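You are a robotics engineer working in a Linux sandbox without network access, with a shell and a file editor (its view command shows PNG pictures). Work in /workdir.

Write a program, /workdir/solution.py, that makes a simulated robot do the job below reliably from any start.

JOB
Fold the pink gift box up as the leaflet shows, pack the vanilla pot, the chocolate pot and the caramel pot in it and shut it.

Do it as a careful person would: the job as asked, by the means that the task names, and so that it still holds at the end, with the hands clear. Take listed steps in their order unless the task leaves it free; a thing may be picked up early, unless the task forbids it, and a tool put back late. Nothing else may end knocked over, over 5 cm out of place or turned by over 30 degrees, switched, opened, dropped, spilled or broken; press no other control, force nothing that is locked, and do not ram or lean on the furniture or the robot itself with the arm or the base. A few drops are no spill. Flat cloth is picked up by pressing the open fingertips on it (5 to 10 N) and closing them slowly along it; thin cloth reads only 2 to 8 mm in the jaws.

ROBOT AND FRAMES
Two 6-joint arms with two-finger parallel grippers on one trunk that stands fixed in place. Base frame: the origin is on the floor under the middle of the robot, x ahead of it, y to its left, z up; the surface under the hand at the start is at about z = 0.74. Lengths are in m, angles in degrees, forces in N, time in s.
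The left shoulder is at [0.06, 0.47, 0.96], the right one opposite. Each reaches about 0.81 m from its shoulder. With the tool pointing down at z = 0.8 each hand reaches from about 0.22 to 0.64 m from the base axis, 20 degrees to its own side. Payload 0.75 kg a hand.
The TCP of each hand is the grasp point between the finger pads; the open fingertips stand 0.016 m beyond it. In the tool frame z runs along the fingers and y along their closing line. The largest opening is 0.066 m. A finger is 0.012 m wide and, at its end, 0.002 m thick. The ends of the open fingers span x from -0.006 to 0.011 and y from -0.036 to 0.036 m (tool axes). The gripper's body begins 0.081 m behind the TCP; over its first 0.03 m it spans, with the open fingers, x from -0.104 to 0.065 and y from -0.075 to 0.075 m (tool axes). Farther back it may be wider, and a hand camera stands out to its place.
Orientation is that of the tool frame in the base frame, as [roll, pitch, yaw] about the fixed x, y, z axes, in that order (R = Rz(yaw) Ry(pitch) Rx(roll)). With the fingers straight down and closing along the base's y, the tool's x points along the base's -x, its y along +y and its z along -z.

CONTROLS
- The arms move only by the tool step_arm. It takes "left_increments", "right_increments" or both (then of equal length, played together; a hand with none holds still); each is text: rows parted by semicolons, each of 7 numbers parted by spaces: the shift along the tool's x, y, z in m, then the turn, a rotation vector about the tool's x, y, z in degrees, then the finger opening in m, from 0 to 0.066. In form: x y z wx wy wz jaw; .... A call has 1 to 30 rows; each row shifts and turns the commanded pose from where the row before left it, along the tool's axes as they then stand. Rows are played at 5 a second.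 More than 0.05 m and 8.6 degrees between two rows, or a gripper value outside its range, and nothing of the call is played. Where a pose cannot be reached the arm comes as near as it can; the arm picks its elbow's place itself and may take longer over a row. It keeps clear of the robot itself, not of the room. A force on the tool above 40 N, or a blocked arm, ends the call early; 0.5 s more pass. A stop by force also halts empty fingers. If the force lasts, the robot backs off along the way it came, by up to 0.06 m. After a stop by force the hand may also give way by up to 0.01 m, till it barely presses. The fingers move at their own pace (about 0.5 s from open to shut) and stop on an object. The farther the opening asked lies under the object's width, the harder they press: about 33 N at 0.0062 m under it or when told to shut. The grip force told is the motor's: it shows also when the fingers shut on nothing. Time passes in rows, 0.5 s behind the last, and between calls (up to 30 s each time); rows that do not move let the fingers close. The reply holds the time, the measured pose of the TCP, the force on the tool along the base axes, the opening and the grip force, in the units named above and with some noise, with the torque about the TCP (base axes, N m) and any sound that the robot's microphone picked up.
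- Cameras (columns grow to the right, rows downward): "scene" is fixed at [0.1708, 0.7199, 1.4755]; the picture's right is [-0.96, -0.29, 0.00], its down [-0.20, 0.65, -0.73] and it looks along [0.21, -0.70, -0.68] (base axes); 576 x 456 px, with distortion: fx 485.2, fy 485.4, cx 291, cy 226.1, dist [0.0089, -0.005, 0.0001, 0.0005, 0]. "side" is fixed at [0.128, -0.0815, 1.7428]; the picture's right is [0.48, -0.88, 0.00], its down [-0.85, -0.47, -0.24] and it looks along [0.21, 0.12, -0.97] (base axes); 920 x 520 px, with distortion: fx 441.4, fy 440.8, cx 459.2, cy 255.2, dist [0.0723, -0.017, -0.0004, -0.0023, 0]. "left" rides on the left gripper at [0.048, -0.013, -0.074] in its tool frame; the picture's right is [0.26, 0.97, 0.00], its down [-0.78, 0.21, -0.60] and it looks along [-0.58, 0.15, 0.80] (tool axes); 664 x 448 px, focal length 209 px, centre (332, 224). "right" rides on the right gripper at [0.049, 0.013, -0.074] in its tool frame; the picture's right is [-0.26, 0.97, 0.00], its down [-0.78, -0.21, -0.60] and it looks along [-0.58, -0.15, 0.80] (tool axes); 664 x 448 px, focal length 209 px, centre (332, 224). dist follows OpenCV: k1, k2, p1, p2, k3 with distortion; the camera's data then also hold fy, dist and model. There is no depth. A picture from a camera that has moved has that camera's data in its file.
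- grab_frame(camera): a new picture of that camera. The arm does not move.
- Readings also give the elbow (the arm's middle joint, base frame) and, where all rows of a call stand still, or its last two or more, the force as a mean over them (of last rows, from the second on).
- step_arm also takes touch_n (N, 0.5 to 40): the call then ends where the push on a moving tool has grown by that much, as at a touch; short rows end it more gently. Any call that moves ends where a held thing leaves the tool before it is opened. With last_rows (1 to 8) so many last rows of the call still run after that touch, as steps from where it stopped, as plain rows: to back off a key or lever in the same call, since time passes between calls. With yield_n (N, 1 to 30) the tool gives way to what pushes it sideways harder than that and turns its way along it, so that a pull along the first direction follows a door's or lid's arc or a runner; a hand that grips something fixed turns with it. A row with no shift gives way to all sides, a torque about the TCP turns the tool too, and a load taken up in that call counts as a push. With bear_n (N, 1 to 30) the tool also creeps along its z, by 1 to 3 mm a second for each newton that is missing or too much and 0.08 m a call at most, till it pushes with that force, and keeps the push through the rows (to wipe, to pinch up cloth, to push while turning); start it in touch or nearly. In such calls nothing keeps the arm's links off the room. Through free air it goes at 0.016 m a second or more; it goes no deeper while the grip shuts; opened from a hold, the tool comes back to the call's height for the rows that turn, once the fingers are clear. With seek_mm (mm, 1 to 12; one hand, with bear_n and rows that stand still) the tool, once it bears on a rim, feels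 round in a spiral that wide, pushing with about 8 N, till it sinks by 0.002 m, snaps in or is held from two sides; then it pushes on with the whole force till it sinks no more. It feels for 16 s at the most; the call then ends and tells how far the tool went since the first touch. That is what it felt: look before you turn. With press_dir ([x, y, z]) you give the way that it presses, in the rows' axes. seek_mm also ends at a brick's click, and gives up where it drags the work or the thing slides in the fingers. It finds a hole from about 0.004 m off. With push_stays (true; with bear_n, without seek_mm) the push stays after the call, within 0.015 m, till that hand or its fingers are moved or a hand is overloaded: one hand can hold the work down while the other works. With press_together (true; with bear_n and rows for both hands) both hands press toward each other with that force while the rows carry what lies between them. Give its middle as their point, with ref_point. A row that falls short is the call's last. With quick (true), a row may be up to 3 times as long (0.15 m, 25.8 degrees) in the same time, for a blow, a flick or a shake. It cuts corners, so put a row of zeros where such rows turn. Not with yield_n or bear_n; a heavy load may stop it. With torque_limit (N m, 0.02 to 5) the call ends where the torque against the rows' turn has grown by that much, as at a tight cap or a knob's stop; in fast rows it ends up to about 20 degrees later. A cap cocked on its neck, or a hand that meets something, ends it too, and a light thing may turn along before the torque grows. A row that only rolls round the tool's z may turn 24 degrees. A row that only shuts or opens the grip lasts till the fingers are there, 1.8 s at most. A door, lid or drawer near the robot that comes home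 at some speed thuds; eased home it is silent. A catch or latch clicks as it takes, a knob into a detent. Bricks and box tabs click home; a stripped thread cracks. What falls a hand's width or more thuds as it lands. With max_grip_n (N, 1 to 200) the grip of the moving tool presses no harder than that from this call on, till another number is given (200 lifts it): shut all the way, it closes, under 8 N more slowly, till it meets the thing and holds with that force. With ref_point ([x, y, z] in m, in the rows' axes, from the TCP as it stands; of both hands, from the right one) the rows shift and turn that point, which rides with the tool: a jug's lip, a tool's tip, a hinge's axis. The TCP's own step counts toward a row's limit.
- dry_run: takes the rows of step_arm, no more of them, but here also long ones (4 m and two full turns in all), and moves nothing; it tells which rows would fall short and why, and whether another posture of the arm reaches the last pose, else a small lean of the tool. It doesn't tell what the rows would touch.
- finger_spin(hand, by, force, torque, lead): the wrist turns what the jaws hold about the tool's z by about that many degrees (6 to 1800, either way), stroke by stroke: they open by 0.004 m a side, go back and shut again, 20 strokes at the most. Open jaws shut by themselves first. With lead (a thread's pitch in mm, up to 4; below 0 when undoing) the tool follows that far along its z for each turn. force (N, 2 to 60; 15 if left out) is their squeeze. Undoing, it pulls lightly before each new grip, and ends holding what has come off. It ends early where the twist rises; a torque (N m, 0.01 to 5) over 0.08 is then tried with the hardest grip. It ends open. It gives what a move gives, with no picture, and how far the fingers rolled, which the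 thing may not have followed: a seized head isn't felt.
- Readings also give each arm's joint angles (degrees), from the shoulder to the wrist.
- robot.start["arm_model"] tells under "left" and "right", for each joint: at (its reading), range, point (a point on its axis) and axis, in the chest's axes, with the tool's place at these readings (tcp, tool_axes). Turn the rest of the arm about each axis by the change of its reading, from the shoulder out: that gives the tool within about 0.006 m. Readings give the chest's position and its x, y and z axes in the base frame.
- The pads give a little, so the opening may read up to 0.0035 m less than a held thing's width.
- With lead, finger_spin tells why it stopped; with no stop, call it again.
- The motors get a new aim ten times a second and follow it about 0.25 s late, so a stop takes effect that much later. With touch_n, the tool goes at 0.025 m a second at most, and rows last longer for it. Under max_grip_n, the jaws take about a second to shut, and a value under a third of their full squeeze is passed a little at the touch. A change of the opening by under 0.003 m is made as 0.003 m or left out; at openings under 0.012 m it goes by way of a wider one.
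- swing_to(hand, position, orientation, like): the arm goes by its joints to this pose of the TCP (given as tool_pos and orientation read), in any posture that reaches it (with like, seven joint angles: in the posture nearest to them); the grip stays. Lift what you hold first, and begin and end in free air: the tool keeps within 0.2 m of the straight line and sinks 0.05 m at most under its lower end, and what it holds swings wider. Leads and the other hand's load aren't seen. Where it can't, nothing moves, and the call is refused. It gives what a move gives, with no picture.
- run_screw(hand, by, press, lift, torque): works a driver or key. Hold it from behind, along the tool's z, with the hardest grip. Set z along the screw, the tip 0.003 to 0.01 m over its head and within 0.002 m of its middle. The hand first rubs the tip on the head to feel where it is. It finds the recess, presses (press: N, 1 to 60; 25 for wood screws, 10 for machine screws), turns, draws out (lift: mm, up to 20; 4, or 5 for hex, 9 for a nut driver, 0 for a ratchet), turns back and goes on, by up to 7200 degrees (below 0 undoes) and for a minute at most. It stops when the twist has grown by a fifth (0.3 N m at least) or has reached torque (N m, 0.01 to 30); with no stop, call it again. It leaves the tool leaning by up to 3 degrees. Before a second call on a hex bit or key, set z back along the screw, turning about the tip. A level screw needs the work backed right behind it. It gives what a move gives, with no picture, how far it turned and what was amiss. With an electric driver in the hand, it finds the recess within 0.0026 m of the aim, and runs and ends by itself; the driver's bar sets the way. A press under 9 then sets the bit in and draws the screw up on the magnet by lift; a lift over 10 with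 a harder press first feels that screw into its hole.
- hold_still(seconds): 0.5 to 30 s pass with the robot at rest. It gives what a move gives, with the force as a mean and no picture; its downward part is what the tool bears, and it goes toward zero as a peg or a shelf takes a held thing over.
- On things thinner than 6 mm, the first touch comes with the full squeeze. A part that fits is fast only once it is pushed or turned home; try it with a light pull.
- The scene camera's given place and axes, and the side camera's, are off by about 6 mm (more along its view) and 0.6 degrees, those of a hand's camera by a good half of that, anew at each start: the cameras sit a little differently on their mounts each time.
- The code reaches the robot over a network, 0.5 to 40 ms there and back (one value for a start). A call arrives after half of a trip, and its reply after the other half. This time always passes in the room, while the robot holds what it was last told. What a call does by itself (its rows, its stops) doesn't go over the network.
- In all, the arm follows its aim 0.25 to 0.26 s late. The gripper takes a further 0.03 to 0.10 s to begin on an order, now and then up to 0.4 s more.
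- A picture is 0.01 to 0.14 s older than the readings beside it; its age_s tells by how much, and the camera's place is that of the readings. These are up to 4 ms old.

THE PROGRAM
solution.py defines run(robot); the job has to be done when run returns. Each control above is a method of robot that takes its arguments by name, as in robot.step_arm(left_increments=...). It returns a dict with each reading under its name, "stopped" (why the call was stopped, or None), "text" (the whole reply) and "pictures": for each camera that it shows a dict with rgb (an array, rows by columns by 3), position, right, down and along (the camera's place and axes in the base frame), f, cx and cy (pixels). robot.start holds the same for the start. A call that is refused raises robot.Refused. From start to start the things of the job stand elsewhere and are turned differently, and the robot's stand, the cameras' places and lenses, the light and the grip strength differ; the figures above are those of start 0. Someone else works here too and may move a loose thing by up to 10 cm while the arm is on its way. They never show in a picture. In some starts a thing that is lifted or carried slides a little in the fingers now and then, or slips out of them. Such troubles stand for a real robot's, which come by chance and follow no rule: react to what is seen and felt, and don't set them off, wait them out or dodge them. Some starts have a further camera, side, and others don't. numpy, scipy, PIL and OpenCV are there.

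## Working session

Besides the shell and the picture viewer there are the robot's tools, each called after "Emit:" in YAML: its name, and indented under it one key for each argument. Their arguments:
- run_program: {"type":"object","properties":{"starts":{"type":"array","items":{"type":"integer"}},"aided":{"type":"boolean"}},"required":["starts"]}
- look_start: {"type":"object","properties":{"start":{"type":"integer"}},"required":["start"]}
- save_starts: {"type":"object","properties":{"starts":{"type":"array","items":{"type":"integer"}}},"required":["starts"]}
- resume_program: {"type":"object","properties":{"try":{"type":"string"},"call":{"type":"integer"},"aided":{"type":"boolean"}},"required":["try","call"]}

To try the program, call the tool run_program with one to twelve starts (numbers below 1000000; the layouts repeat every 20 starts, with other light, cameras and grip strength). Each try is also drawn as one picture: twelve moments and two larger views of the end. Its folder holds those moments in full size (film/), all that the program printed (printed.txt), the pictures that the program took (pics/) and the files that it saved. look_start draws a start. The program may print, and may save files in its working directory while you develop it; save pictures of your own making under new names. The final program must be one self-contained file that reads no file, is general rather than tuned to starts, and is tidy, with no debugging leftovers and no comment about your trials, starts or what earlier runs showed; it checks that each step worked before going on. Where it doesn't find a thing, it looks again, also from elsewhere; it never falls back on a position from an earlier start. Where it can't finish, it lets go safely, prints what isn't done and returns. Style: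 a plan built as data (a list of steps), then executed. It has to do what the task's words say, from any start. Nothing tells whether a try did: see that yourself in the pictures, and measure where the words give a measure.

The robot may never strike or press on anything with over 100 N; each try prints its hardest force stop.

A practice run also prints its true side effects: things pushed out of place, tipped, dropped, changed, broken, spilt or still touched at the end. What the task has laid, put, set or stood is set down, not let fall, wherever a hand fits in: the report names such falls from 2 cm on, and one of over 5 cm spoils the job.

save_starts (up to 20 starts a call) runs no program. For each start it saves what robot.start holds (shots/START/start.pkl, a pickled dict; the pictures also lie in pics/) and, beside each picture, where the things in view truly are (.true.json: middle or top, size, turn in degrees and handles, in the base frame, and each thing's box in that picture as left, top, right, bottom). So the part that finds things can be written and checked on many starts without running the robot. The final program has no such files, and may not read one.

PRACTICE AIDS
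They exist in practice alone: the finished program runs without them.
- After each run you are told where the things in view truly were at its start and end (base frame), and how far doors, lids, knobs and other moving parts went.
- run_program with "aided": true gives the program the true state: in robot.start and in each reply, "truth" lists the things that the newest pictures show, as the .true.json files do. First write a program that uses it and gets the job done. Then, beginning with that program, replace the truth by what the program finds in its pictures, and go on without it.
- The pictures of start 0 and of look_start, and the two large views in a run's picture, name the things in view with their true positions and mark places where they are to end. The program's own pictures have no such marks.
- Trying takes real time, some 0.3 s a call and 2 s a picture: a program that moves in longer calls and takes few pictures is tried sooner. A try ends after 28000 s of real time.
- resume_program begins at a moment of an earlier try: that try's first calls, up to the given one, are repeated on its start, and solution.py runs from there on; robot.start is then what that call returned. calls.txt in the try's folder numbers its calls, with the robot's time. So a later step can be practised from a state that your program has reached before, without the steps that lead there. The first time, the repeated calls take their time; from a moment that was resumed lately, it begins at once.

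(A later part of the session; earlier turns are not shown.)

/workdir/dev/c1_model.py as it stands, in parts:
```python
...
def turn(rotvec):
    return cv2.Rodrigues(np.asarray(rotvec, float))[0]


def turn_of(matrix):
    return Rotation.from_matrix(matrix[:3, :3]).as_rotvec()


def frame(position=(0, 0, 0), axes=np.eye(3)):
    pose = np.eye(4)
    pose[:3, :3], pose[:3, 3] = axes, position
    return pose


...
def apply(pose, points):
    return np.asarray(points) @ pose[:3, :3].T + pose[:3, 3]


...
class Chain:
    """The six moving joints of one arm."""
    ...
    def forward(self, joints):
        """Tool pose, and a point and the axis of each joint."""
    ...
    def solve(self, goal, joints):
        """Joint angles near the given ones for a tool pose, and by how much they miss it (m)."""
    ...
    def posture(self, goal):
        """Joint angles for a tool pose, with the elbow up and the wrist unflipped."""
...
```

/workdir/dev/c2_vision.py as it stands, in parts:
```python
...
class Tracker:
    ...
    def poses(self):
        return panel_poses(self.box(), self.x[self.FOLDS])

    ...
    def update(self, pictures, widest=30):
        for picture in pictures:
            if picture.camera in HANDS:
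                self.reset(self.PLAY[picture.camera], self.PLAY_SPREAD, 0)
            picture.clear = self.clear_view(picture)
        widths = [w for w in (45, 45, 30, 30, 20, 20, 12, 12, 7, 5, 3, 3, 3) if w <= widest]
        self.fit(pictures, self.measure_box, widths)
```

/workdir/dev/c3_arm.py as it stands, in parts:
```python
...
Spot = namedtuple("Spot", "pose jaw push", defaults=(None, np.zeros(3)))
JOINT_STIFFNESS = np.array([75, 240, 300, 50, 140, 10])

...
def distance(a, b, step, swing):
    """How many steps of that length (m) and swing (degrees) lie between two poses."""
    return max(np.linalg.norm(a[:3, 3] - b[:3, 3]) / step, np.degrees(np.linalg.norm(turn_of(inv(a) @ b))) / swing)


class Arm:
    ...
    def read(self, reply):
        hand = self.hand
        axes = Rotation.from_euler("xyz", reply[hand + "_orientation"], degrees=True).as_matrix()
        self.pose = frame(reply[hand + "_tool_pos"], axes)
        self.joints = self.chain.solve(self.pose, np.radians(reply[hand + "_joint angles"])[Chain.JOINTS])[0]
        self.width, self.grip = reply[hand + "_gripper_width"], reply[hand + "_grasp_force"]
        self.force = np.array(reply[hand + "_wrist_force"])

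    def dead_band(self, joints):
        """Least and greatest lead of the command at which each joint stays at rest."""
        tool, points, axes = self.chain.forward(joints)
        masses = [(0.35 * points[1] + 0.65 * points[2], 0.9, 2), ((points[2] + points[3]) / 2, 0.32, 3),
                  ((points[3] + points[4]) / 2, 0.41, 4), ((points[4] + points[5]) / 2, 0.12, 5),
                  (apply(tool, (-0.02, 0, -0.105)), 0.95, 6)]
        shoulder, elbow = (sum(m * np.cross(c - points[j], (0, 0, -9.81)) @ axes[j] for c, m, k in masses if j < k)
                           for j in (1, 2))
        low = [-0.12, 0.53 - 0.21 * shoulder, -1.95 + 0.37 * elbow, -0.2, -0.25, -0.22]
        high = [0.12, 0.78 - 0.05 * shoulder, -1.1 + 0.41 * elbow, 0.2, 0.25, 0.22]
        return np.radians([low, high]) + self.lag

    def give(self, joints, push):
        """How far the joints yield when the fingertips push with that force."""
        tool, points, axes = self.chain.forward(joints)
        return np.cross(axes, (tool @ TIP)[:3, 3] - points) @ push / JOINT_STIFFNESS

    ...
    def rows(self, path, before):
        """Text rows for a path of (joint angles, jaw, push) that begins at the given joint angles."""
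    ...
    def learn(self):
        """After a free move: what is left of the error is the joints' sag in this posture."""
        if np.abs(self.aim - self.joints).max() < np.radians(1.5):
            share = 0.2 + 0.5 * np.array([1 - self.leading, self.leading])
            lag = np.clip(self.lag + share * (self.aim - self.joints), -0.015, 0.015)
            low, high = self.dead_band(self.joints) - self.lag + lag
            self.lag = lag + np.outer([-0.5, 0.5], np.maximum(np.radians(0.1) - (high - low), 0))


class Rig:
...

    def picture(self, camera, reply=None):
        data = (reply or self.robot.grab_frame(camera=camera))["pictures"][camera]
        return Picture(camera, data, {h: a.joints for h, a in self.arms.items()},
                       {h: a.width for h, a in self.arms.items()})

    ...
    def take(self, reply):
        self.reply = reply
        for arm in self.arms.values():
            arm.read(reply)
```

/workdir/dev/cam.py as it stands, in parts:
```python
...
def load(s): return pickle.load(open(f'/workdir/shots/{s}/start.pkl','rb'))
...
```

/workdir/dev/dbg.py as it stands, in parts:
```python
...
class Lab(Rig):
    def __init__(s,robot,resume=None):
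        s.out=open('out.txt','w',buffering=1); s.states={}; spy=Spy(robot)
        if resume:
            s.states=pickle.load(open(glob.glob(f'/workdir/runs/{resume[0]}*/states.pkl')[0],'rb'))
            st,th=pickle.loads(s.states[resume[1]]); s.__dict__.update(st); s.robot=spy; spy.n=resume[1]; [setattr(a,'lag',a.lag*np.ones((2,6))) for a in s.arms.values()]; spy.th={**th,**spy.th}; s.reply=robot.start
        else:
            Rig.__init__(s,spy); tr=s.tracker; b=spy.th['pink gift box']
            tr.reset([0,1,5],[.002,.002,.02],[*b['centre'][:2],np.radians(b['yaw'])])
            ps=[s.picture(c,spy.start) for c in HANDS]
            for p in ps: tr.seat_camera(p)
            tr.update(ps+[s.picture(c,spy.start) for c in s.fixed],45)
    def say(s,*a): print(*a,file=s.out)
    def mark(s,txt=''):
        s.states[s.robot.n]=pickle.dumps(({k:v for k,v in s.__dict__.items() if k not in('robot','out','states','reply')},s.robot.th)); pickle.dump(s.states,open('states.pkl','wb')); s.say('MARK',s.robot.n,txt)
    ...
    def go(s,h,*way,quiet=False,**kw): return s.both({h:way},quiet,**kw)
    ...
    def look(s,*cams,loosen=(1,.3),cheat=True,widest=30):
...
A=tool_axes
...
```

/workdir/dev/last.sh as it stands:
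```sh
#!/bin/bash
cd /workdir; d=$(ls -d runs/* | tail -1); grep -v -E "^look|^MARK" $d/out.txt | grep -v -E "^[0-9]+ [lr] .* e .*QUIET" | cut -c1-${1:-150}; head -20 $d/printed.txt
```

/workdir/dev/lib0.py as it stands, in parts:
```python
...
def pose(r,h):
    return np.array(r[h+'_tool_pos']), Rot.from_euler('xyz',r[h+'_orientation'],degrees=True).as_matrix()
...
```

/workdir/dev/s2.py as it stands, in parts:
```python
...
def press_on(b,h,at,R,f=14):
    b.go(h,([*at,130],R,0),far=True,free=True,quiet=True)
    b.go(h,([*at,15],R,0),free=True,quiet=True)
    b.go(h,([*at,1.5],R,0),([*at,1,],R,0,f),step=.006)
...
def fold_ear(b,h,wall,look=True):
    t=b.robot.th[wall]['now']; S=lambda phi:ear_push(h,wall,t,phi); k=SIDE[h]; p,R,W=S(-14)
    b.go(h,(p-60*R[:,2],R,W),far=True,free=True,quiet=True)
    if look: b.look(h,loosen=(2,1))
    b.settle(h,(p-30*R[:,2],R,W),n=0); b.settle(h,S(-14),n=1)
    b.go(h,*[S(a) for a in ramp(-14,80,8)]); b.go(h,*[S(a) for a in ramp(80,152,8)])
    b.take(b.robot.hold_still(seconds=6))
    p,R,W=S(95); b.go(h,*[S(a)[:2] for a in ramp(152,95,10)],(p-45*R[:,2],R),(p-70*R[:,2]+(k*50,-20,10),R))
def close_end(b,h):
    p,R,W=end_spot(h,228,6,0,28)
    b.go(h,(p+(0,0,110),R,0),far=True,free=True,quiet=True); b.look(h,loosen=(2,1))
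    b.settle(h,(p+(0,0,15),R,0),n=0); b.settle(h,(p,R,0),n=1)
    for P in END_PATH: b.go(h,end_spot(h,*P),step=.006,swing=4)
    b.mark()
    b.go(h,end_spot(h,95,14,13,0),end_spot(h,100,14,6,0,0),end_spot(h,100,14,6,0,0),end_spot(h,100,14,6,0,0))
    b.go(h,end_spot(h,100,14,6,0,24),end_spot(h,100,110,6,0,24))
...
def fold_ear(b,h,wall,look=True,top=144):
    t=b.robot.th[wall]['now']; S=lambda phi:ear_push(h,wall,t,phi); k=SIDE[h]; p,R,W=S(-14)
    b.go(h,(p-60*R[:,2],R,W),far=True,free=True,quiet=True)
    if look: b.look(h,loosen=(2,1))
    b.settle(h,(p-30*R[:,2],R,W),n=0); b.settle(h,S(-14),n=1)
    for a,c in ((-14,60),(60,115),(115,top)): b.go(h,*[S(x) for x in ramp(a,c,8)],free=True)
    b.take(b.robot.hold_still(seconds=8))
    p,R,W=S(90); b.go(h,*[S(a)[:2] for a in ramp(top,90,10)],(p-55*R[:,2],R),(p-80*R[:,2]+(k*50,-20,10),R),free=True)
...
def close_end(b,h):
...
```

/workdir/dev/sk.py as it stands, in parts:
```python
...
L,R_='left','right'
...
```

```bash
cd /workdir; cat > dev/an5.py <<'E'
import sys; sys.path.insert(0,'/workdir/dev')
from dbg import *
np.set_printoptions(precision=2)
log,chains,start=pickle.load(open('/workdir/runs/036_start6/id.pkl','rb'))
for h in HANDS:
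    print(h,start[h+'_tool_pos'],start[h+'_orientation'],start[h+'_joint angles'])
    Lg=[l for l in log if l[0]==h]
    for i in range(0,len(Lg)-3,4):
        a,c=Lg[i+1],Lg[i+3]
        ea,ec=np.degrees(a[1]-a[3]),np.degrees(c[1]-c[3])
        print(np.degrees(a[1]).round(0),'mid',(ea+ec)/2,'half',(ea-ec)/2*a[2],'rd',np.degrees(a[3]-a[4]).round(1))
E
python dev/an5.py
```

```text
left [0.3317, 0.1197, 1.0318] [179.4, -0.6, 179.8] [52.2, 17.4, 0.0, 71.9, 0.2, 91.6, 51.9]
[ 10.   9. 127.   6.  45.  86.] mid [-0.13 -0.29  0.05 -0.99 -0.19  0.56] half [0.09 0.6  0.48 0.31 0.31 0.28] rd [-0.   0.1 -0.1 -0.   0.  -0. ]
[ 12. -10. 147.  39.  41. -49.] mid [ 0.04 -0.05 -0.11 -0.92 -0.26  0.77] half [0.3  0.46 0.42 0.45 0.07 0.15] rd [ 0.   0.1 -0.  -0.1 -0.1 -0. ]
[ 37.  20. 103.  25.  72. -14.] mid [ 0.12 -0.25  0.1  -0.3  -0.06  0.1 ] half [0.1  0.81 0.5  0.15 0.24 0.16] rd [-0.   0.1 -0.1  0.1 -0.  -0. ]
[49. 23. 91.  4. 77. 50.] mid [-0.07 -0.51  0.33 -0.06 -0.27  0.03] half [0.12 0.72 0.41 0.22 0.26 0.15] rd [-0.1  0.1 -0.1  0.   0.  -0.1]
[ 26.   8. 127.  30.  58. -72.] mid [-0.26 -0.01 -0.19 -0.4   0.17  0.19] half [0.14 0.59 0.43 0.22 0.22 0.23] rd [-0.   0.1 -0.1 -0.   0.1 -0. ]
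[ 19.  13. 115.  34.  60. -64.] mid [ 0.05 -0.26  0.24 -0.4  -0.39  0.06] half [0.12 0.68 0.35 0.15 0.37 0.1 ] rd [ 0.   0.1 -0.1 -0.1  0.   0. ]
[ 44.  11. 116.  38.  41.  82.] mid [-0.16 -0.21 -0.02 -0.22  0.06 -0.04] half [0.12 0.71 0.35 0.38 0.29 0.31] rd [-0.1  0.  -0.1  0.1  0.1 -0.1]
[  6.  22. 107.  22.  68. -57.] mid [-0.01 -0.31 -0.02 -0.68 -0.21  0.49] half [0.19 0.72 0.32 0.15 0.11 0.15] rd [ 0.1  0.1 -0.1  0.   0.   0. ]
[ 21.  32.  86.  27.  78. -75.] mid [-0.07 -0.39 -0.12 -0.56 -0.09  0.11] half [0.04 0.87 0.41 0.29 0.35 0.09] rd [ 0.1  0.1 -0.1  0.  -0.1  0. ]
[ 25.  15. 119.   1.  65.  84.] mid [-0.13 -0.19  0.19 -0.67 -0.07  0.48] half [ 0.11  0.79  0.22  0.21 -0.    0.11] rd [-0.   0.1 -0.1  0.1  0.1 -0.1]
[ 42.  29.  90.   3.  62. -48.] mid [-0.17 -0.39  0.17 -0.13 -0.24  0.07] half [-0.08  1.06  0.02  0.24  0.07  0.27] rd [-0.   0.1 -0.  -0.   0.  -0.1]
[ 14.  23. 104.  24.  68.  68.] mid [-0.18 -0.36  0.05 -0.38 -0.14  0.22] half [0.16 0.84 0.5  0.15 0.16 0.14] rd [ 0.1  0.2 -0.2 -0.1  0.  -0. ]
[ 33.  43.  68.  10.  82. -46.] mid [-0.08 -0.56  0.18 -0.3  -0.06  0.05] half [0.03 0.92 0.29 0.26 0.1  0.09] rd [-0.   0.1 -0.1 -0.1  0.1 -0. ]
[ 11.  13. 122.  35.  60.   5.] mid [-0.16 -0.18  0.01 -0.52 -0.23  0.14] half [ 0.29  0.62  0.42  0.17  0.16 -0.04] rd [ 0.   0.1 -0.1  0.1  0.  -0. ]
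[ 48.  19. 109.  11.  55.   8.] mid [ 0.01 -0.09 -0.06  0.    0.04  0.16] half [0.22 0.72 0.4  0.28 0.2  0.07] rd [-0.  -0.  -0.  -0.1  0.  -0. ]
[ 24.   5. 119.  10.  40.  51.] mid [ 0.1  -0.41 -0.1  -0.96  0.12  0.75] half [0.14 0.85 0.74 0.17 0.49 0.25] rd [ 0.   0.1 -0.1  0.  -0.1 -0. ]
[ 15.   3. 134.  21.  32.  46.] mid [-0.25 -0.33  0.06 -1.1   0.08  0.49] half [0.16 0.57 0.45 0.36 0.2  0.08] rd [-0.   0.  -0.1  0.1 -0.1 -0.1]
[ 42.  26.  89.   2.  56. -16.] mid [-0.11 -0.54  0.12 -0.21 -0.15 -0.1 ] half [0.01 0.77 0.61 0.2  0.08 0.34] rd [-0.1  0.1 -0.2  0.   0.1 -0. ]
[ 17.  23. 102.  14.  76. -23.] mid [-0.22 -0.52  0.15 -0.7   0.01  0.14] half [0.18 0.73 0.39 0.14 0.06 0.41] rd [-0.   0.1 -0.1  0.1  0.  -0. ]
[ 28.  -1. 139.  11.  24.  -2.] mid [-0.03 -0.19 -0.18 -1.51  0.35  1.13] half [0.23 0.6  0.56 0.35 0.24 0.33] rd [-0.   0.1 -0.1  0.2  0.1 -0.2]
[ 38.  25. 101. -11.  58. 117.] mid [-0.03 -0.16 -0.28 -0.48  0.26  0.25] half [0.14 0.66 0.36 0.23 0.3  0.02] rd [ 0.   0.  -0.1 -0.   0.   0. ]
[  6.   1. 134.  41.  35. -51.] mid [-0.07 -0.21 -0.03 -0.79 -0.41  0.53] half [0.23 0.7  0.37 0.17 0.27 0.19] rd [ 0.   0.  -0.2 -0.1  0.   0.1]
right [0.336, -0.1067, 1.047] [-179.3, -0.5, -179.7] [52.8, 20.4, 0.0, 64.6, 0.0, 95.9, 52.4]
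[ 48.  19. 108.  35.  45.  44.] mid [ 0.03 -0.14  0.01 -0.   -0.05 -0.06] half [0.01 0.73 0.5  0.05 0.22 0.3 ] rd [-0.  -0.   0.   0.  -0.1 -0. ]
[  6.   9. 134.  46.  50.  48.] mid [-0.12 -0.3   0.   -0.99 -0.24  0.83] half [ 0.1   0.56  0.33  0.36  0.24 -0.02] rd [-0.   0.1  0.1  0.   0.  -0.1]
[54. 35. 78. 17. 84. 37.] mid [ 0.05 -0.42  0.2   0.28 -0.13 -0.15] half [0.03 0.77 0.3  0.15 0.28 0.27] rd [-0.  -0.1  0.1 -0.  -0.1 -0. ]
[ 49.  34.  85.  -8.  58. 135.] mid [-0.09 -0.48  0.11  0.02 -0.13 -0.05] half [-0.    0.94  0.51  0.12  0.21  0.11] rd [-0.  -0.  -0.  -0.   0.   0.1]
[  5.  12. 122.  51.  40. -95.] mid [-0.13 -0.38  0.12 -0.68 -0.55  0.24] half [ 0.15  0.71  0.36  0.45  0.25 -0.04] rd [-0.   0.1 -0.1 -0.   0.   0.1]
[46. 43. 68.  7. 84. 82.] mid [-0.04 -0.25 -0.29 -0.11  0.24  0.18] half [-0.02  0.91  0.42  0.11  0.26  0.17] rd [-0.   0.1  0.   0.   0.1 -0.1]
[ 41.  12. 125. -22.  43.  77.] mid [-0.2  -0.18  0.   -0.21  0.12 -0.29] half [ 0.11  0.72  0.26  0.3   0.21 -0.07] rd [ 0.  -0.  -0.  -0.1  0.   0. ]
[ 48.  37.  82. -15.  59.  -3.] mid [-0.09 -0.35  0.   -0.14  0.05 -0.12] half [0.05 0.83 0.5  0.27 0.22 0.34] rd [-0.1 -0.1  0.1  0.  -0.1  0. ]
[ 55.  11. 121.  -8.  34.  -6.] mid [ 0.   -0.02 -0.22  0.2   0.15 -0.26] half [0.09 0.74 0.55 0.2  0.38 0.18] rd [-0.   0.1 -0.   0.1 -0.  -0.1]
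[ 12.   6. 120.  27.  45. -37.] mid [ 0.09 -0.06 -0.43 -1.1  -0.01  0.75] half [0.1  0.62 0.4  0.16 0.17 0.09] rd [-0.1  0.   0.1  0.  -0.1 -0.1]
[ 18.   7. 127. -14.  42. -18.] mid [-0.19 -0.1  -0.22 -0.94  0.28  0.46] half [0.21 0.56 0.48 0.32 0.22 0.08] rd [ 0.  -0.   0.1 -0.  -0.2  0.1]
[ 35.  26.  94.  20.  70. -58.] mid [-0.12 -0.4   0.18 -0.07 -0.03 -0.1 ] half [-0.02  0.73  0.37  0.13  0.39  0.18] rd [-0.   0.  -0.   0.   0.1  0. ]
[ 41.  30.  90.  24.  56. -53.] mid [-0.14 -0.41 -0.09 -0.26  0.18  0.16] half [-0.03  0.81  0.54  0.24  0.23 -0.04] rd [ 0. -0. -0.  0.  0. -0.]
[ 17.   7. 134.  -5.  51.  45.] mid [-0.02  0.03 -0.15 -0.69  0.38  0.44] half [0.07 0.62 0.32 0.23 0.3  0.09] rd [-0.   0.  -0.  -0.1 -0.1  0.1]
[ 34.  15. 107.  13.  72.  71.] mid [ 0.02 -0.12 -0.15 -0.33  0.16  0.25] half [0.08 0.68 0.3  0.24 0.21 0.21] rd [-0.  -0.   0.  -0.  -0.   0.1]
[ 46.  44.  59.   4.  80. 100.] mid [-0.   -0.56 -0.   -0.17 -0.05  0.21] half [0.03 1.15 0.66 0.14 0.22 0.22] rd [-0.1  0.   0.1  0.  -0.1 -0. ]
[ 22.  -0. 139.  19.  36. -67.] mid [-0.26  0.17 -0.31 -1.08  0.14  0.53] half [ 0.08  0.54  0.29  0.16  0.07 -0.07] rd [ 0.  0.  0. -0. -0.  0.]
[ 37.  36.  86.   5.  78. -25.] mid [-0.07 -0.35  0.12 -0.1  -0.04  0.05] half [0.12 0.96 0.57 0.23 0.12 0.18] rd [-0. -0.  0.  0. -0.  0.]
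[ 43.  17. 110.  16.  58.  10.] mid [-0.15  0.04 -0.33 -0.13  0.31 -0.19] half [0.32 0.61 0.53 0.34 0.28 0.45] rd [ 0.1 -0.   0.1 -0.  -0.1 -0. ]
[49. 22. 96. 26. 43. -2.] mid [-0.22 -0.32 -0.    0.34 -0.15 -0.4 ] half [ 0.14  0.78  0.51  0.31  0.17 -0.13] rd [-0.   0.1  0.   0.   0.1 -0. ]
[ 52.  10. 121. -12.  42.  40.] mid [-0.4  -0.06 -0.1   0.1   0.06 -0.59] half [ 0.08  0.62  0.31 -0.   -0.14 -0.08] rd [-0.  -0.  -0.   0.  -0.1 -0. ]
[ 35.  29.  92.   9.  50. -27.] mid [-0.13 -0.12 -0.19 -0.28 -0.13  0.04] half [ 0.03  0.76  0.42  0.33  0.23 -0.2 ] rd [ 0.   0.   0.1 -0.  -0.   0. ]
```

```bash
cd /workdir; cat > solution.py <<'E'
import sys; sys.path.insert(0,'/workdir/dev')
from s2 import *
def run(robot):
    b=Lab(robot); rng=np.random.default_rng(int(robot.start['left_tool_pos'][0]*1e4)); log=[]
    for h in HANDS:
        a=b.arms[h]; k=1 if h==L else -1
        P=frame((.32,k*.25,1.0),turn((0,0,-np.pi/2))@A(0)); t=time.time()
        b.take(b.robot.swing_to(hand=h,position=list(P[:3,3]),orientation=list(Rotation.from_matrix(P[:3,:3]).as_euler('xyz',degrees=True)),like=robot.start[h+'_joint angles']))
        b.say(b.reply['text'][:900]); a.command=P
    for h in HANDS:
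        a=b.arms[h]; k=1 if h==L else -1
        def goto(q,slow=1):
            q0=a.chain.solve(a.command,a.joints)[0]; poses=[a.chain.forward(x)[0] for x in np.linspace(q0,q,9)]
            n=int(8*max(distance(x,y,.035,7) for x,y in zip(poses,poses[1:])))+1+slow; rows=[]
            for x in np.linspace(q0,q,n+1)[1:]:
                P=a.chain.forward(x)[0]; st=inv(a.command)@P; a.command=P
                rows.append(" ".join("%.7f"%v for v in (*st[:3,3],*np.degrees(turn_of(st)),.066)))
            for i in range(0,len(rows),30):
                b.take(b.robot.step_arm(**{h+'_increments':'; '.join(rows[i:i+30])}))
                if b.reply['stopped']: b.say('STOP',b.reply['stopped']); return False
            log.append((h,q,np.sign(q-q0),a.joints.copy(),np.radians(b.reply[h+'_joint angles'])[Chain.JOINTS],a.pose.copy(),a.command.copy(),a.force.copy()))
            return True
        i=0
        while i<30:
            p=np.array([rng.uniform(.27,.5),k*rng.uniform(.1 if h==L else -.15,.42),rng.uniform(.86,.92)])
            Rm=turn((0,0,-np.pi/2))@A(rng.uniform(-120,120),-k*rng.uniform(-10,50),rng.uniform(-25,25))
            q,miss=a.chain.posture(frame(p,Rm))
            if miss>1e-4 or abs(q[4])<.3 or np.abs(q[[3,5]]).max()>2.6 or abs(q[2])<.5: continue
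            i+=1; d=np.radians(2.5)*rng.choice([-1,1],6)
            if not (goto(q+d) and goto(q,5) and goto(q-d) and goto(q,5)): break
        q=a.chain.posture(frame((.3,k*.5,1.0),turn((0,0,-np.pi/2))@A(0)))[0]; goto(q)
    pickle.dump((log,b.chains,{k:v for k,v in robot.start.items() if k not in('pictures',)}),open('id.pkl','wb'))
E
```

```text
(no output)
```

Emit:
run_program:
  starts: [6,1]
  aided: true

```text
start 6: the program ran to its end; ended at 528 s after 245 calls; force stops 0; side effects: none; picture: runs/037_start6/film.png
truly, at the start (base frame, m): pink gift box middle [0.35, 0.163, 0.741], turned -108.0 degrees; vanilla pot middle [0.341, -0.184, 0.771], turned -87.0 degrees; pink gift box inside top [0.354, 0.161, 0.742], turned -108.0 degrees; chocolate pot middle [0.428, -0.161, 0.771], turned -75.0 degrees; caramel pot middle [0.515, -0.138, 0.771], turned -63.0 degrees; pink gift box front wall middle [0.275, 0.187, 0.741], turned to 0.0 degrees (shut 90.0, open 0.0); pink gift box back wall middle [0.425, 0.138, 0.741], turned to -0.0 degrees (shut 90.0, open 0.0); pink gift box right outer wall middle [0.308, 0.035, 0.741], turned to -0.0 degrees (shut 90.0, open 0.0); pink gift box right front ear middle [0.237, 0.068, 0.741], turned to -0.0 degrees (shut 90.0, open 0.0); pink gift box right back ear middle [0.384, 0.019, 0.741], turned to 0.0 degrees (shut 90.0, open 0.0); pink gift box right wall top middle [0.299, 0.007, 0.741], turned to -0.0 degrees (shut 90.0, open 0.0); pot board middle [0.428, -0.161, 0.745], turned -75.0 degrees; pink gift box right inner wall middle [0.289, -0.022, 0.741], turned to -0.0 degrees (shut 90.0, open 0.0); pink gift box lid middle [0.499, 0.113, 0.741], turned to -0.0 degrees (shut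 90.0, open 0.0); pink gift box left outer wall middle [0.392, 0.29, 0.741], turned to -0.0 degrees (shut 90.0, open 0.0); pink gift box right lid wing middle [0.463, 0.001, 0.741], turned to 0.0 degrees (shut 90.0, open 0.0)
truly, at the end (base frame, m): pink gift box middle [0.35, 0.163, 0.741], turned -108.0 degrees; vanilla pot middle [0.341, -0.184, 0.771], turned -87.0 degrees; pink gift box inside top [0.354, 0.161, 0.742], turned -108.0 degrees; chocolate pot middle [0.428, -0.161, 0.771], turned -75.0 degrees; caramel pot middle [0.515, -0.138, 0.771], turned -63.0 degrees; pink gift box left inner wall middle [0.411, 0.347, 0.741], turned to -0.0 degrees (shut 90.0, open 0.0); pink gift box left front ear middle [0.316, 0.306, 0.741], turned to -0.0 degrees (shut 90.0, open 0.0); pink gift box left wall top middle [0.402, 0.319, 0.741], turned to -0.0 degrees (shut 90.0, open 0.0); pink gift box left outer wall middle [0.392, 0.29, 0.741], turned to -0.0 degrees (shut 90.0, open 0.0); pink gift box left back ear middle [0.463, 0.257, 0.741], turned to 0.0 degrees (shut 90.0, open 0.0); pink gift box front wall middle [0.275, 0.187, 0.741], turned to 0.0 degrees (shut 90.0, open 0.0); pot board middle [0.428, -0.161, 0.745], turned -75.0 degrees; pink gift box left lid wing middle [0.537, 0.225, 0.741], turned to 0.0 degrees (shut 90.0, open 0.0)
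truly, parts that move: pink gift box front wall turns from 90 (shut) to 0 (open) degrees: 0 at the start, 0 to 0 on the way, 0 at the end; pink gift box back wall turns from 90 (shut) to 0 (open) degrees: -0 at the start, -0 to -0 on the way, -0 at the end; pink gift box right outer wall turns from 90 (shut) to 0 (open) degrees: -0 at the start, -0 to -0 on the way, -0 at the end; pink gift box right front ear turns from 90 (shut) to 0 (open) degrees: -0 at the start, -0 to -0 on the way, -0 at the end; pink gift box right back ear turns from 90 (shut) to 0 (open) degrees: 0 at the start, 0 to 0 on the way, 0 at the end; pink gift box right wall top turns from 90 (shut) to 0 (open) degrees: -0 at the start, -0 to -0 on the way, -0 at the end; pink gift box right inner wall turns from 90 (shut) to 0 (open) degrees: -0 at the start, -0 to -0 on the way, -0 at the end; pink gift box lid turns from 90 (shut) to 0 (open) degrees: -0 at the start, -0 to -0 on the way, -0 at the end

start 1: the program ran to its end; ended at 524 s after 246 calls; force stops 0; side effects: none; picture: runs/037_start1/film.png
truly, at the start (base frame, m): pink gift box middle [0.33, 0.145, 0.741], turned -103.0 degrees; vanilla pot middle [0.313, -0.228, 0.771], turned -73.0 degrees; pink gift box inside top [0.333, 0.144, 0.742], turned -103.0 degrees; chocolate pot middle [0.392, -0.185, 0.771], turned -61.0 degrees; caramel pot middle [0.471, -0.142, 0.771], turned -49.0 degrees; pink gift box back wall middle [0.407, 0.127, 0.741], turned to -0.0 degrees (shut 90.0, open 0.0); pink gift box front wall middle [0.253, 0.162, 0.741], turned to 0.0 degrees (shut 90.0, open 0.0); pink gift box right outer wall middle [0.3, 0.014, 0.741], turned to -0.0 degrees (shut 90.0, open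 0.0); pink gift box right back ear middle [0.377, 0.005, 0.741], turned to 0.0 degrees (shut 90.0, open 0.0); pink gift box right front ear middle [0.226, 0.039, 0.741], turned to -0.0 degrees (shut 90.0, open 0.0); pink gift box left outer wall middle [0.359, 0.276, 0.741], turned to -0.0 degrees (shut 90.0, open 0.0); pink gift box right wall top middle [0.293, -0.015, 0.741], turned to -0.0 degrees (shut 90.0, open 0.0); pink gift box lid middle [0.483, 0.11, 0.741], turned to -0.0 degrees (shut 90.0, open 0.0); pink gift box left back ear middle [0.433, 0.25, 0.741], turned to 0.0 degrees (shut 90.0, open 0.0); pink gift box left front ear middle [0.282, 0.284, 0.741], turned to -0.0 degrees (shut 90.0, open 0.0); pot board middle [0.392, -0.185, 0.745], turned -61.0 degrees
truly, at the end (base frame, m): pink gift box middle [0.33, 0.145, 0.741], turned -103.0 degrees; vanilla pot middle [0.313, -0.228, 0.771], turned -73.0 degrees; pink gift box inside top [0.333, 0.144, 0.742], turned -103.0 degrees; chocolate pot middle [0.392, -0.185, 0.771], turned -61.0 degrees; caramel pot middle [0.471, -0.142, 0.771], turned -49.0 degrees; pink gift box left inner wall middle [0.372, 0.334, 0.741], turned to -0.0 degrees (shut 90.0, open 0.0); pink gift box left wall top middle [0.366, 0.305, 0.741], turned to -0.0 degrees (shut 90.0, open 0.0); pink gift box left front ear middle [0.282, 0.284, 0.741], turned to -0.0 degrees (shut 90.0, open 0.0); pink gift box left outer wall middle [0.359, 0.276, 0.741], turned to -0.0 degrees (shut 90.0, open 0.0); pink gift box left back ear middle [0.433, 0.25, 0.741], turned to 0.0 degrees (shut 90.0, open 0.0); pot board middle [0.392, -0.185, 0.745], turned -61.0 degrees; pink gift box front wall middle [0.253, 0.162, 0.741],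 turned to 0.0 degrees (shut 90.0, open 0.0); pink gift box left lid wing middle [0.51, 0.225, 0.741], turned to 0.0 degrees (shut 90.0, open 0.0)
truly, parts that move: pink gift box back wall turns from 90 (shut) to 0 (open) degrees: -0 at the start, -0 to -0 on the way, -0 at the end; pink gift box front wall turns from 90 (shut) to 0 (open) degrees: 0 at the start, 0 to 0 on the way, 0 at the end; pink gift box right outer wall turns from 90 (shut) to 0 (open) degrees: -0 at the start, -0 to -0 on the way, -0 at the end; pink gift box right back ear turns from 90 (shut) to 0 (open) degrees: 0 at the start, 0 to 0 on the way, 0 at the end; pink gift box right front ear turns from 90 (shut) to 0 (open) degrees: -0 at the start, -0 to -0 on the way, -0 at the end; pink gift box left outer wall turns from 90 (shut) to 0 (open) degrees: -0 at the start, -0 to -0 on the way, -0 at the end; pink gift box right wall top turns from 90 (shut) to 0 (open) degrees: -0 at the start, -0 to -0 on the way, -0 at the end; pink gift box lid turns from 90 (shut) to 0 (open) degrees: -0 at the start, -0 to -0 on the way, -0 at the end
```

```bash
cd /workdir; dev/last.sh 700 | head -30; ls runs | tail -3
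```

```text
clock: 4.2
left_tool_pos: [0.3194, 0.2491, 0.9924]
left_orientation: [179.1, -1.2, 179.9]
left_wrist_force: [5.9, -5.3, 1.3]
left_torque: [0.06, 0.18, 0.0]
left_gripper_width: 0.066
left_grasp_force: 0.1
left_joint angles: [40.4, -1.1, 0.0, 104.3, 0.1, 78.2, 40.2]
left_elbow: [0.1011, 0.435, 1.261]
right_tool_pos: [0.3356, -0.1071, 1.0472]
right_orientation: [-179.2, -0.6, -179.7]
right_wrist_force: [-2.1, -2.7, -1.6]
right_torque: [0.1, -0.03, 0.0]
right_gripper_width: 0.066
right_grasp_force: 0.1
right_joint angles: [52.8, 20.4, 0.0, 64.6, 0.0, 96.1, 52.4]
right_elbow: [0.157, -0.3421, 1.22]
chest position: [-0.0002, 0.0, 0.9601]
chest axes: [[1.0, 0.0, 0.0], [0.0, 1.0, 0.0], [0.0, 0.0, 1.0]]
clock: 5.8
left_tool_pos: [0.3191, 0.2494, 0.9921]
left_orientation: [179.1, -1.2, 179.9]
left_wrist_force: [4.8, -4.1, 1.2]
left_torque: [0.06, 0.14, 0.03]
left_gripper_width: 0.066
left_grasp_force: 0.0
left_joint angles: [40.4, -1.1, 0.0, 104.4, 0.1, 78.2, 40.2]
left_elbow: [0.1011, 0.435, 1.261]
right_tool_pos: [0.3199, -0.2492, 0.9927]
right_orientation: [-178.9, -1.3, -180.0]
036_start6
037_start1
037_start6
```

```bash
cd /workdir; cat > dev/an5.py <<'E'
import sys; sys.path.insert(0,'/workdir/dev')
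from dbg import *
np.set_printoptions(precision=3)
def grav(chain,joints):
    tool, points, axes = chain.forward(joints)
    masses = [(0.35 * points[1] + 0.65 * points[2], 0.9, 2), ((points[2] + points[3]) / 2, 0.32, 3),
                  ((points[3] + points[4]) / 2, 0.41, 4), ((points[4] + points[5]) / 2, 0.12, 5),
                  (apply(tool, (-0.02, 0, -0.105)), 0.95, 6)]
    return np.array([sum(m * np.cross(c - points[j], (0, 0, -9.81)) @ axes[j] for c, m, k in masses if j < k) for j in range(6)])
for run in ('037_start6','037_start1'):
  log,chains,start=pickle.load(open(f'/workdir/runs/{run}/id.pkl','rb'))
  for h in HANDS:
    Lg=[l for l in log if l[0]==h]; n=len(Lg)//4*4
    Lg=[l for i,l in enumerate(Lg[:n]) if i%2]
    G=np.array([grav(chains[h],l[3]) for l in Lg]); E=np.degrees([l[1]-l[3] for l in Lg]); D=np.array([l[2] for l in Lg])
    print(run,h,len(Lg))
    for j in range(6):
        Xm=np.c_[np.ones(len(G)),G[:,j],D[:,j],D[:,j]*abs(G[:,j])]
        c=np.linalg.lstsq(Xm,E[:,j],rcond=None)[0]; print(' j',j,c,'rms %.3f'%np.std(E[:,j]-Xm@c),'G range',G[:,j].min().round(2),G[:,j].max().round(2))
E
python dev/an5.py
```

```text
037_start6 left 60
 j 0 [-0.025  0.     0.167  0.   ] rms 0.099 G range 0.0 0.0
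 j 1 [-0.295 -0.11   0.292  0.06 ] rms 0.149 G range 3.21 9.75
 j 2 [-0.131 -0.037  0.137  0.067] rms 0.172 G range 2.84 4.6
 j 3 [-0.037 -0.435  0.15   0.227] rms 0.220 G range -0.59 0.25
 j 4 [ 0.023 -0.202  0.257 -0.176] rms 0.176 G range -0.44 0.56
 j 5 [ 0.04  -0.537  0.182 -1.829] rms 0.258 G range -0.11 0.13
037_start6 right 60
 j 0 [-0.283  0.     0.135  0.   ] rms 0.189 G range 0.0 0.0
 j 1 [ 0.199 -0.167  0.304  0.058] rms 0.202 G range 2.1 11.02
 j 2 [-0.295  0.04   0.664 -0.077] rms 0.345 G range 2.61 4.79
 j 3 [ 0.184 -0.358  0.095  0.303] rms 0.237 G range -0.58 0.35
 j 4 [-0.127 -0.445  0.247 -0.011] rms 0.273 G range -0.4 0.55
 j 5 [-0.308 -0.02   0.215 -2.482] rms 0.314 G range -0.08 0.13
037_start1 left 60
 j 0 [-0.023  0.     0.158  0.   ] rms 0.117 G range 0.0 0.0
 j 1 [ 0.362 -0.15   0.279  0.06 ] rms 0.143 G range 1.68 10.22
 j 2 [-0.681  0.051  0.289  0.042] rms 0.153 G range 3.04 4.41
 j 3 [ 0.007 -0.455  0.226 -0.136] rms 0.230 G range -0.63 0.2
 j 4 [-0.058 -0.284  0.236 -0.17 ] rms 0.170 G range -0.42 0.31
 j 5 [-0.067 -1.577  0.144 -0.414] rms 0.272 G range -0.09 0.14
037_start1 right 60
 j 0 [0.03  0.    0.193 0.   ] rms 0.098 G range 0.0 0.0
 j 1 [-0.16  -0.105  0.039  0.089] rms 0.150 G range 3.85 11.24
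 j 2 [ 0.142 -0.195  0.328 -0.003] rms 0.242 G range 2.92 4.85
 j 3 [ 0.074 -0.324  0.217 -0.066] rms 0.205 G range -0.65 0.47
 j 4 [ 0.096 -0.025  0.11   0.161] rms 0.229 G range -0.44 0.59
 j 5 [-0.011 -1.564  0.184 -0.535] rms 0.248 G range -0.07 0.12
```

```bash
cd /workdir; cat > dev/an5.py <<'E'
import sys; sys.path.insert(0,'/workdir/dev')
from dbg import *
from scipy.optimize import least_squares
np.set_printoptions(precision=3)
def grav(chain,joints):
    tool, points, axes = chain.forward(joints)
    masses = [(0.35 * points[1] + 0.65 * points[2], 0.9, 2), ((points[2] + points[3]) / 2, 0.32, 3),
                  ((points[3] + points[4]) / 2, 0.41, 4), ((points[4] + points[5]) / 2, 0.12, 5),
                  (apply(tool, (-0.02, 0, -0.105)), 0.95, 6)]
    return np.array([sum(m * np.cross(c - points[j], (0, 0, -9.81)) @ axes[j] for c, m, k in masses if j < k) for j in range(6)])
def jac(chain,q):
    pose,points,axes=chain.forward(q); return np.vstack([np.cross(axes,pose[:3,3]-points).T,axes.T]),pose
for run in ('036_start6','037_start6','037_start1'):
  log,chains,start=pickle.load(open(f'/workdir/runs/{run}/id.pkl','rb'))
  for h in HANDS:
    k=1 if h=='left' else -1
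    p0=np.array(start[h+'_tool_pos']) if run[2]=='6' else np.array([.32,k*.25,1.])
    Lg=[l for l in log if l[0]==h]; n=len(Lg)//4*4
    Lg=[l for i,l in enumerate(Lg[:n]) if i%2]
    G=np.array([grav(chains[h],l[3]) for l in Lg]); E=np.degrees([l[1]-l[3] for l in Lg]); D=np.array([l[2] for l in Lg])
    rows=[];rhs=[]
    for l,g,e,d in zip(Lg,G,E,D):
        J,P=jac(chains[h],l[1]); r=P[:3,3]-p0
        S=np.block([[np.eye(3)*MM,np.cross(np.eye(3),r).T*np.pi/180],[np.zeros((3,3)),np.eye(3)*np.pi/180]])
        M=np.degrees(np.linalg.solve(J,S))
        for j in range(6):
            x=np.zeros(24); x[:6]=-M[j]; x[6+j]=g[j]; x[12+j]=d[j]; x[18+j]=d[j]*abs(g[j])*(j in(1,2)); rows.append(x); rhs.append(e[j])
    Xm=np.array(rows); y=np.array(rhs); c=np.linalg.lstsq(Xm,y,rcond=None)[0]
    print(run,h,'T',c[:6].round(2),'\n g',c[6:12],'\n f',c[12:18],c[19:21],'\n rms',(y-Xm@c).reshape(-1,6).std(0))
E
python dev/an5.py; grep -E "tool_pos|orientation" runs/037_start1/out.txt
```

```text
036_start6 left T [-0.36 -0.57  6.18 -0.76 -0.45 -0.09] 
 g [-0.    -0.11  -0.063 -0.328  0.126 -1.736] 
 f [0.139 0.264 0.242 0.24  0.208 0.176] [0.067 0.047] 
 rms [0.129 0.138 0.199 0.174 0.195 0.197]
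036_start6 right T [-1.07  0.07  7.9   0.85 -0.77  0.02] 
 g [ 0.    -0.135 -0.073 -0.376 -0.119 -1.881] 
 f [ 0.079  0.177 -0.017  0.221  0.217  0.103] [0.076 0.121] 
 rms [0.131 0.137 0.188 0.173 0.17  0.243]
037_start6 left T [ 0.47 -0.41 -0.79 -0.01  0.04 -0.04] 
 g [ 0.    -0.124 -0.101 -0.472 -0.247 -0.764] 
 f [0.167 0.292 0.154 0.204 0.216 0.073] [0.06  0.063] 
 rms [0.096 0.147 0.17  0.219 0.179 0.255]
037_start6 right T [-0.63  1.47  0.74 -0.12 -0.02  0.2 ] 
 g [-0.    -0.142 -0.083 -0.272 -0.259  0.005] 
 f [0.135 0.306 0.669 0.173 0.244 0.088] [ 0.058 -0.077] 
 rms [0.186 0.195 0.335 0.199 0.234 0.305]
037_start1 left T [-0.48 -0.11  0.92 -0.06  0.02  0.04] 
 g [ 0.    -0.123 -0.115 -0.471 -0.23  -0.943] 
 f [0.158 0.279 0.325 0.192 0.209 0.126] [0.06  0.033] 
 rms [0.113 0.148 0.156 0.207 0.168 0.253]
037_start1 right T [-0.54 -0.42 -0.62 -0.07  0.05 -0.09] 
 g [ 0.    -0.13  -0.101 -0.431 -0.02  -1.154] 
 f [0.193 0.039 0.319 0.203 0.154 0.158] [ 0.089 -0.002] 
 rms [0.091 0.156 0.246 0.185 0.221 0.21 ]
left_tool_pos: [0.3201, 0.2487, 0.9924]
left_orientation: [179.1, -1.1, 179.8]
right_tool_pos: [0.3165, -0.1567, 1.0749]
right_orientation: [-179.4, -0.4, -179.8]
left_tool_pos: [0.3198, 0.249, 0.9923]
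left_orientation: [179.1, -1.1, 179.8]
right_tool_pos: [0.3192, -0.2494, 0.9922]
right_orientation: [-179.0, -1.1, -180.0]
```

```bash
cd /workdir; python - <<'E'
s=open('dev/c3_arm.py').read()
a=s.index("        shoulder, elbow = (sum(m"); b=s.index("    def give(")
s=s[:a]+'''        load = np.array([sum(m * np.cross(c - points[j], (0, 0, -9.81)) @ axes[j] for c, m, k in masses if j < k)
                         for j in range(6)])
        sag, friction = SAG * load, FRICTION[0] + FRICTION[1] * np.abs(load)
        return np.array([sag - friction, sag + friction]) + self.lag

'''+s[b:]
s=s.replace("JOINT_STIFFNESS = np.array([75, 240, 300, 50, 140, 10])","""JOINT_STIFFNESS = np.array([75, 240, 300, 60, 140, 15])
SAG = np.radians([0, -0.125, -0.1, -0.42, -0.2, -1.2])
FRICTION = np.radians([[0.16, 0.28, 0.25, 0.2, 0.21, 0.13], [0, 0.06, 0.04, 0, 0, 0]])""")
s=s.replace("-0.015, 0.015)","-0.01, 0.01)")
s=s.replace('''    def picture(self, camera, reply=None):''','''    def anchor(self, hand):
        """Rows only shift the commanded pose. A swing to where the hand is makes that pose known."""
        arm = self.arms[hand]
        goal = arm.chain.forward(arm.joints + arm.dead_band(arm.joints).mean(0))[0]
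        self.take(self.robot.swing_to(hand=hand, position=goal[:3, 3].tolist(), like=self.reply[hand + "_joint angles"],
                                      orientation=Rotation.from_matrix(goal[:3, :3]).as_euler("xyz", True).tolist()))
        arm.command, arm.aim, arm.push = goal, arm.joints, np.zeros(3)

    def picture(self, camera, reply=None):''')
open('dev/c3_arm.py','w').write(s)
s=open('dev/dbg.py').read()
s=s.replace("tr.update(ps+[s.picture(c,spy.start) for c in s.fixed],45)","tr.update(ps+[s.picture(c,spy.start) for c in s.fixed],45); s.resync()")
s=s.replace("    def say(s,*a)","    def resync(s):\n        for h in HANDS: s.arms[h].lag=np.zeros((2,6)); s.anchor(h)\n    def say(s,*a)")
open('dev/dbg.py','w').write(s)
E
cat > solution.py <<'E'
import sys; sys.path.insert(0,'/workdir/dev')
from s2 import *
def run(robot):
    b=Lab(robot,('033',164)); b.resync()
    b.go(L,([-230,-10,150],A(80,-25,0),60),far=True,free=True); b.look(L,loosen=(2,1))
    press_on(b,R_,(65,0),A(-70,22,-10))
    fold_ear(b,L,'back',top=132); b.mark(); fold_ear(b,L,'front',top=132); b.mark()
    b.look(L,'scene')
E
sed -i 's/^    for a,c in ((-14,60),(60,115),(115,top)): b.go(h,\*\[S(x) for x in ramp(a,c,8)\],free=True)/    for a,c in ((-14,20),(20,60),(60,100),(100,top)):\n        if not b.go(h,*[S(x) for x in ramp(a,c,8)],free=True): return/' dev/s2.py
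```

```text
(no output)
```

Emit:
resume_program:
  try: "033_start6"
  call: 164
  aided: true

```text
start 6: the program ran to its end; ended at 445 s after 32 calls; force stops 0; side effects: gift box is still touched; picture: runs/038_start6/film.png
truly, at the start (base frame, m): pink gift box middle [0.35, 0.163, 0.741], turned -108.0 degrees; vanilla pot middle [0.341, -0.184, 0.771], turned -87.0 degrees; pink gift box inside top [0.354, 0.161, 0.742], turned -108.0 degrees; chocolate pot middle [0.428, -0.161, 0.771], turned -75.0 degrees; caramel pot middle [0.515, -0.138, 0.771], turned -63.0 degrees; pink gift box front wall middle [0.275, 0.187, 0.741], turned to 0.0 degrees (shut 90.0, open 0.0); pink gift box back wall middle [0.425, 0.138, 0.741], turned to -0.0 degrees (shut 90.0, open 0.0); pink gift box right outer wall middle [0.308, 0.035, 0.741], turned to -0.0 degrees (shut 90.0, open 0.0); pink gift box right front ear middle [0.237, 0.068, 0.741], turned to -0.0 degrees (shut 90.0, open 0.0); pink gift box right back ear middle [0.384, 0.019, 0.741], turned to 0.0 degrees (shut 90.0, open 0.0); pink gift box right wall top middle [0.299, 0.007, 0.741], turned to -0.0 degrees (shut 90.0, open 0.0); pot board middle [0.428, -0.161, 0.745], turned -75.0 degrees; pink gift box right inner wall middle [0.289, -0.022, 0.741], turned to -0.0 degrees (shut 90.0, open 0.0); pink gift box lid middle [0.499, 0.113, 0.741], turned to -0.0 degrees (shut 90.0, open 0.0); pink gift box left outer wall middle [0.392, 0.29, 0.741], turned to -0.0 degrees (shut 90.0, open 0.0); pink gift box right lid wing middle [0.463, 0.001, 0.741], turned to 0.0 degrees (shut 90.0, open 0.0)
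truly, at the end (base frame, m): pink gift box middle [0.361, 0.171, 0.741], turned -96.0 degrees; vanilla pot middle [0.341, -0.184, 0.771], turned -87.0 degrees; pink gift box inside top [0.365, 0.171, 0.742], turned -96.0 degrees; chocolate pot middle [0.428, -0.161, 0.771], turned -75.0 degrees; caramel pot middle [0.515, -0.138, 0.771], turned -63.0 degrees; pink gift box right outer wall middle [0.348, 0.038, 0.741], turned to 0.0 degrees (shut 90.0, open 0.0); pink gift box right front ear middle [0.287, 0.053, 0.765], turned to 0.0 degrees (shut 90.0, open 0.0); pink gift box right back ear middle [0.409, 0.04, 0.765], turned to 0.3 degrees (shut 90.0, open 0.0); pink gift box right wall top middle [0.345, 0.008, 0.741], turned to 0.3 degrees (shut 90.0, open 0.0); pink gift box front wall middle [0.299, 0.178, 0.766], turned to 65.8 degrees (shut 90.0, open 0.0); pink gift box back wall middle [0.423, 0.165, 0.767], turned to 67.6 degrees (shut 90.0, open 0.0); pink gift box left inner wall middle [0.381, 0.362, 0.753], turned to 23.8 degrees (shut 90.0, open 0.0); pink gift box right inner wall middle [0.342, -0.019, 0.753], turned to 24.9 degrees (shut 90.0, open 0.0); pink gift box left wall top middle [0.378, 0.335, 0.742], turned to 0.2 degrees (shut 90.0, open 0.0); pink gift box left front ear middle [0.33, 0.283, 0.774], turned to 79.7 degrees (shut 90.0, open 0.0); pink gift box right lid wing middle [0.441, 0.045, 0.84], turned to 0.1 degrees (shut 90.0, open 0.0)
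truly, parts that move: pink gift box front wall turns from 90 (shut) to 0 (open) degrees: 0 at the start, 0 to 77.7 on the way, 65.8 at the end; pink gift box back wall turns from 90 (shut) to 0 (open) degrees: -0 at the start, -0 to 78.6 on the way, 67.6 at the end; pink gift box right outer wall turns from 90 (shut) to 0 (open) degrees: -0 at the start, -0 to 0.1 on the way, 0 at the end; pink gift box right front ear turns from 90 (shut) to 0 (open) degrees: -0 at the start, -0 to -0 on the way, 0 at the end; pink gift box right back ear turns from 90 (shut) to 0 (open) degrees: 0 at the start, 0 to 0.4 on the way, 0.3 at the end; pink gift box right wall top turns from 90 (shut) to 0 (open) degrees: -0 at the start, -0 to 0.3 on the way, 0.3 at the end; pink gift box right inner wall turns from 90 (shut) to 0 (open) degrees: -0 at the start, -0 to 24.9 on the way, 24.9 at the end; pink gift box lid turns from 90 (shut) to 0 (open) degrees: -0 at the start, -0.2 to -0 on the way, -0.2 at the end
```

```bash
cd /workdir; dev/last.sh
```

```text
167 l -230,-10,150 e 0.4,0.2,0.9 F -2,7,-0 j59.8/0 | 361,171,741 -96 t0 lbe=1 li=24 lo=1 lw=20 ri=25
172 r 65,0,1 e -0.4,-0.3,-0.7 F 4,-2,19 j0.0/22 | 361,171,741 -96 t0 B=73 F=73 li=24 lw=20 ri=25
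178 l -142,17,20 e -2.1,1.0,-0.0 F -0,7,-4 j54.1/0 | 361,171,741 -96 t0 B=79 F=73 lbe=21 li=24 lo=1
179 l -124,8,22 e 0.6,-1.0,0.1 F -1,5,-5 j30.9/0 | 361,171,741 -96 t0 B=78 F=73 lbe=68 li=24 lo=1
180 l -97,9,20 e -0.5,-0.1,-0.2 F -1,1,2 j20.7/0 | 361,171,741 -96 t0 B=72 F=73 lbe=106 li=24 lo=1
181 l -77,27,22 e 0.2,1.1,-0.4 F -2,-4,4 j0.0/22 | 361,171,741 -96 t0 B=70 F=73 lbe=135 lo=1 lw=20
183 l -195,-36,95 e -1.6,0.0,0.5 F -1,5,-4 j0.0/22 | 361,171,741 -96 t0 B=70 F=73 li=24 ri=25
189 l -140,-25,26 e -1.4,-0.8,0.2 F -1,-5,2 j37.1/0 | 361,171,741 -96 t0 B=70 F=77 lbe=80 lfe=20 li=24 lo=1
190 l -122,-10,27 e -0.3,0.0,-0.0 F -1,-5,3 j27.5/0 | 361,171,741 -96 t0 B=70 F=78 lbe=80 lfe=66 li=24 lo=1
191 l -95,-8,25 e -0.9,-0.1,-0.7 F -1,-4,2 j20.4/0 | 361,171,741 -96 t0 B=68 F=72 lbe=80 lfe=106 li=24 lo=1
192 l -77,-27,22 e 0.4,1.1,1.1 F -1,-4,1 j0.0/22 | 361,171,741 -96 t0 B=68 F=66 lbe=80 lfe=135 li=24 lo=1
194 l -188,-24,106 e 0.7,-1.8,-1.4 F -1,6,-3 j0.0/22 | 361,171,741 -96 t0 B=68 F=66 lfe=80 li=24 ri=25
```

```bash
cd /workdir; grep MARK runs/038_start6/out.txt; cat > solution.py <<'E'
import sys; sys.path.insert(0,'/workdir/dev')
from s2 import *
def run(robot):
    b=Lab(robot,('038',194))
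    close_end(b,L); b.mark()
    b.look(L,'scene')
E
```

```text
MARK 183 
MARK 194 
```

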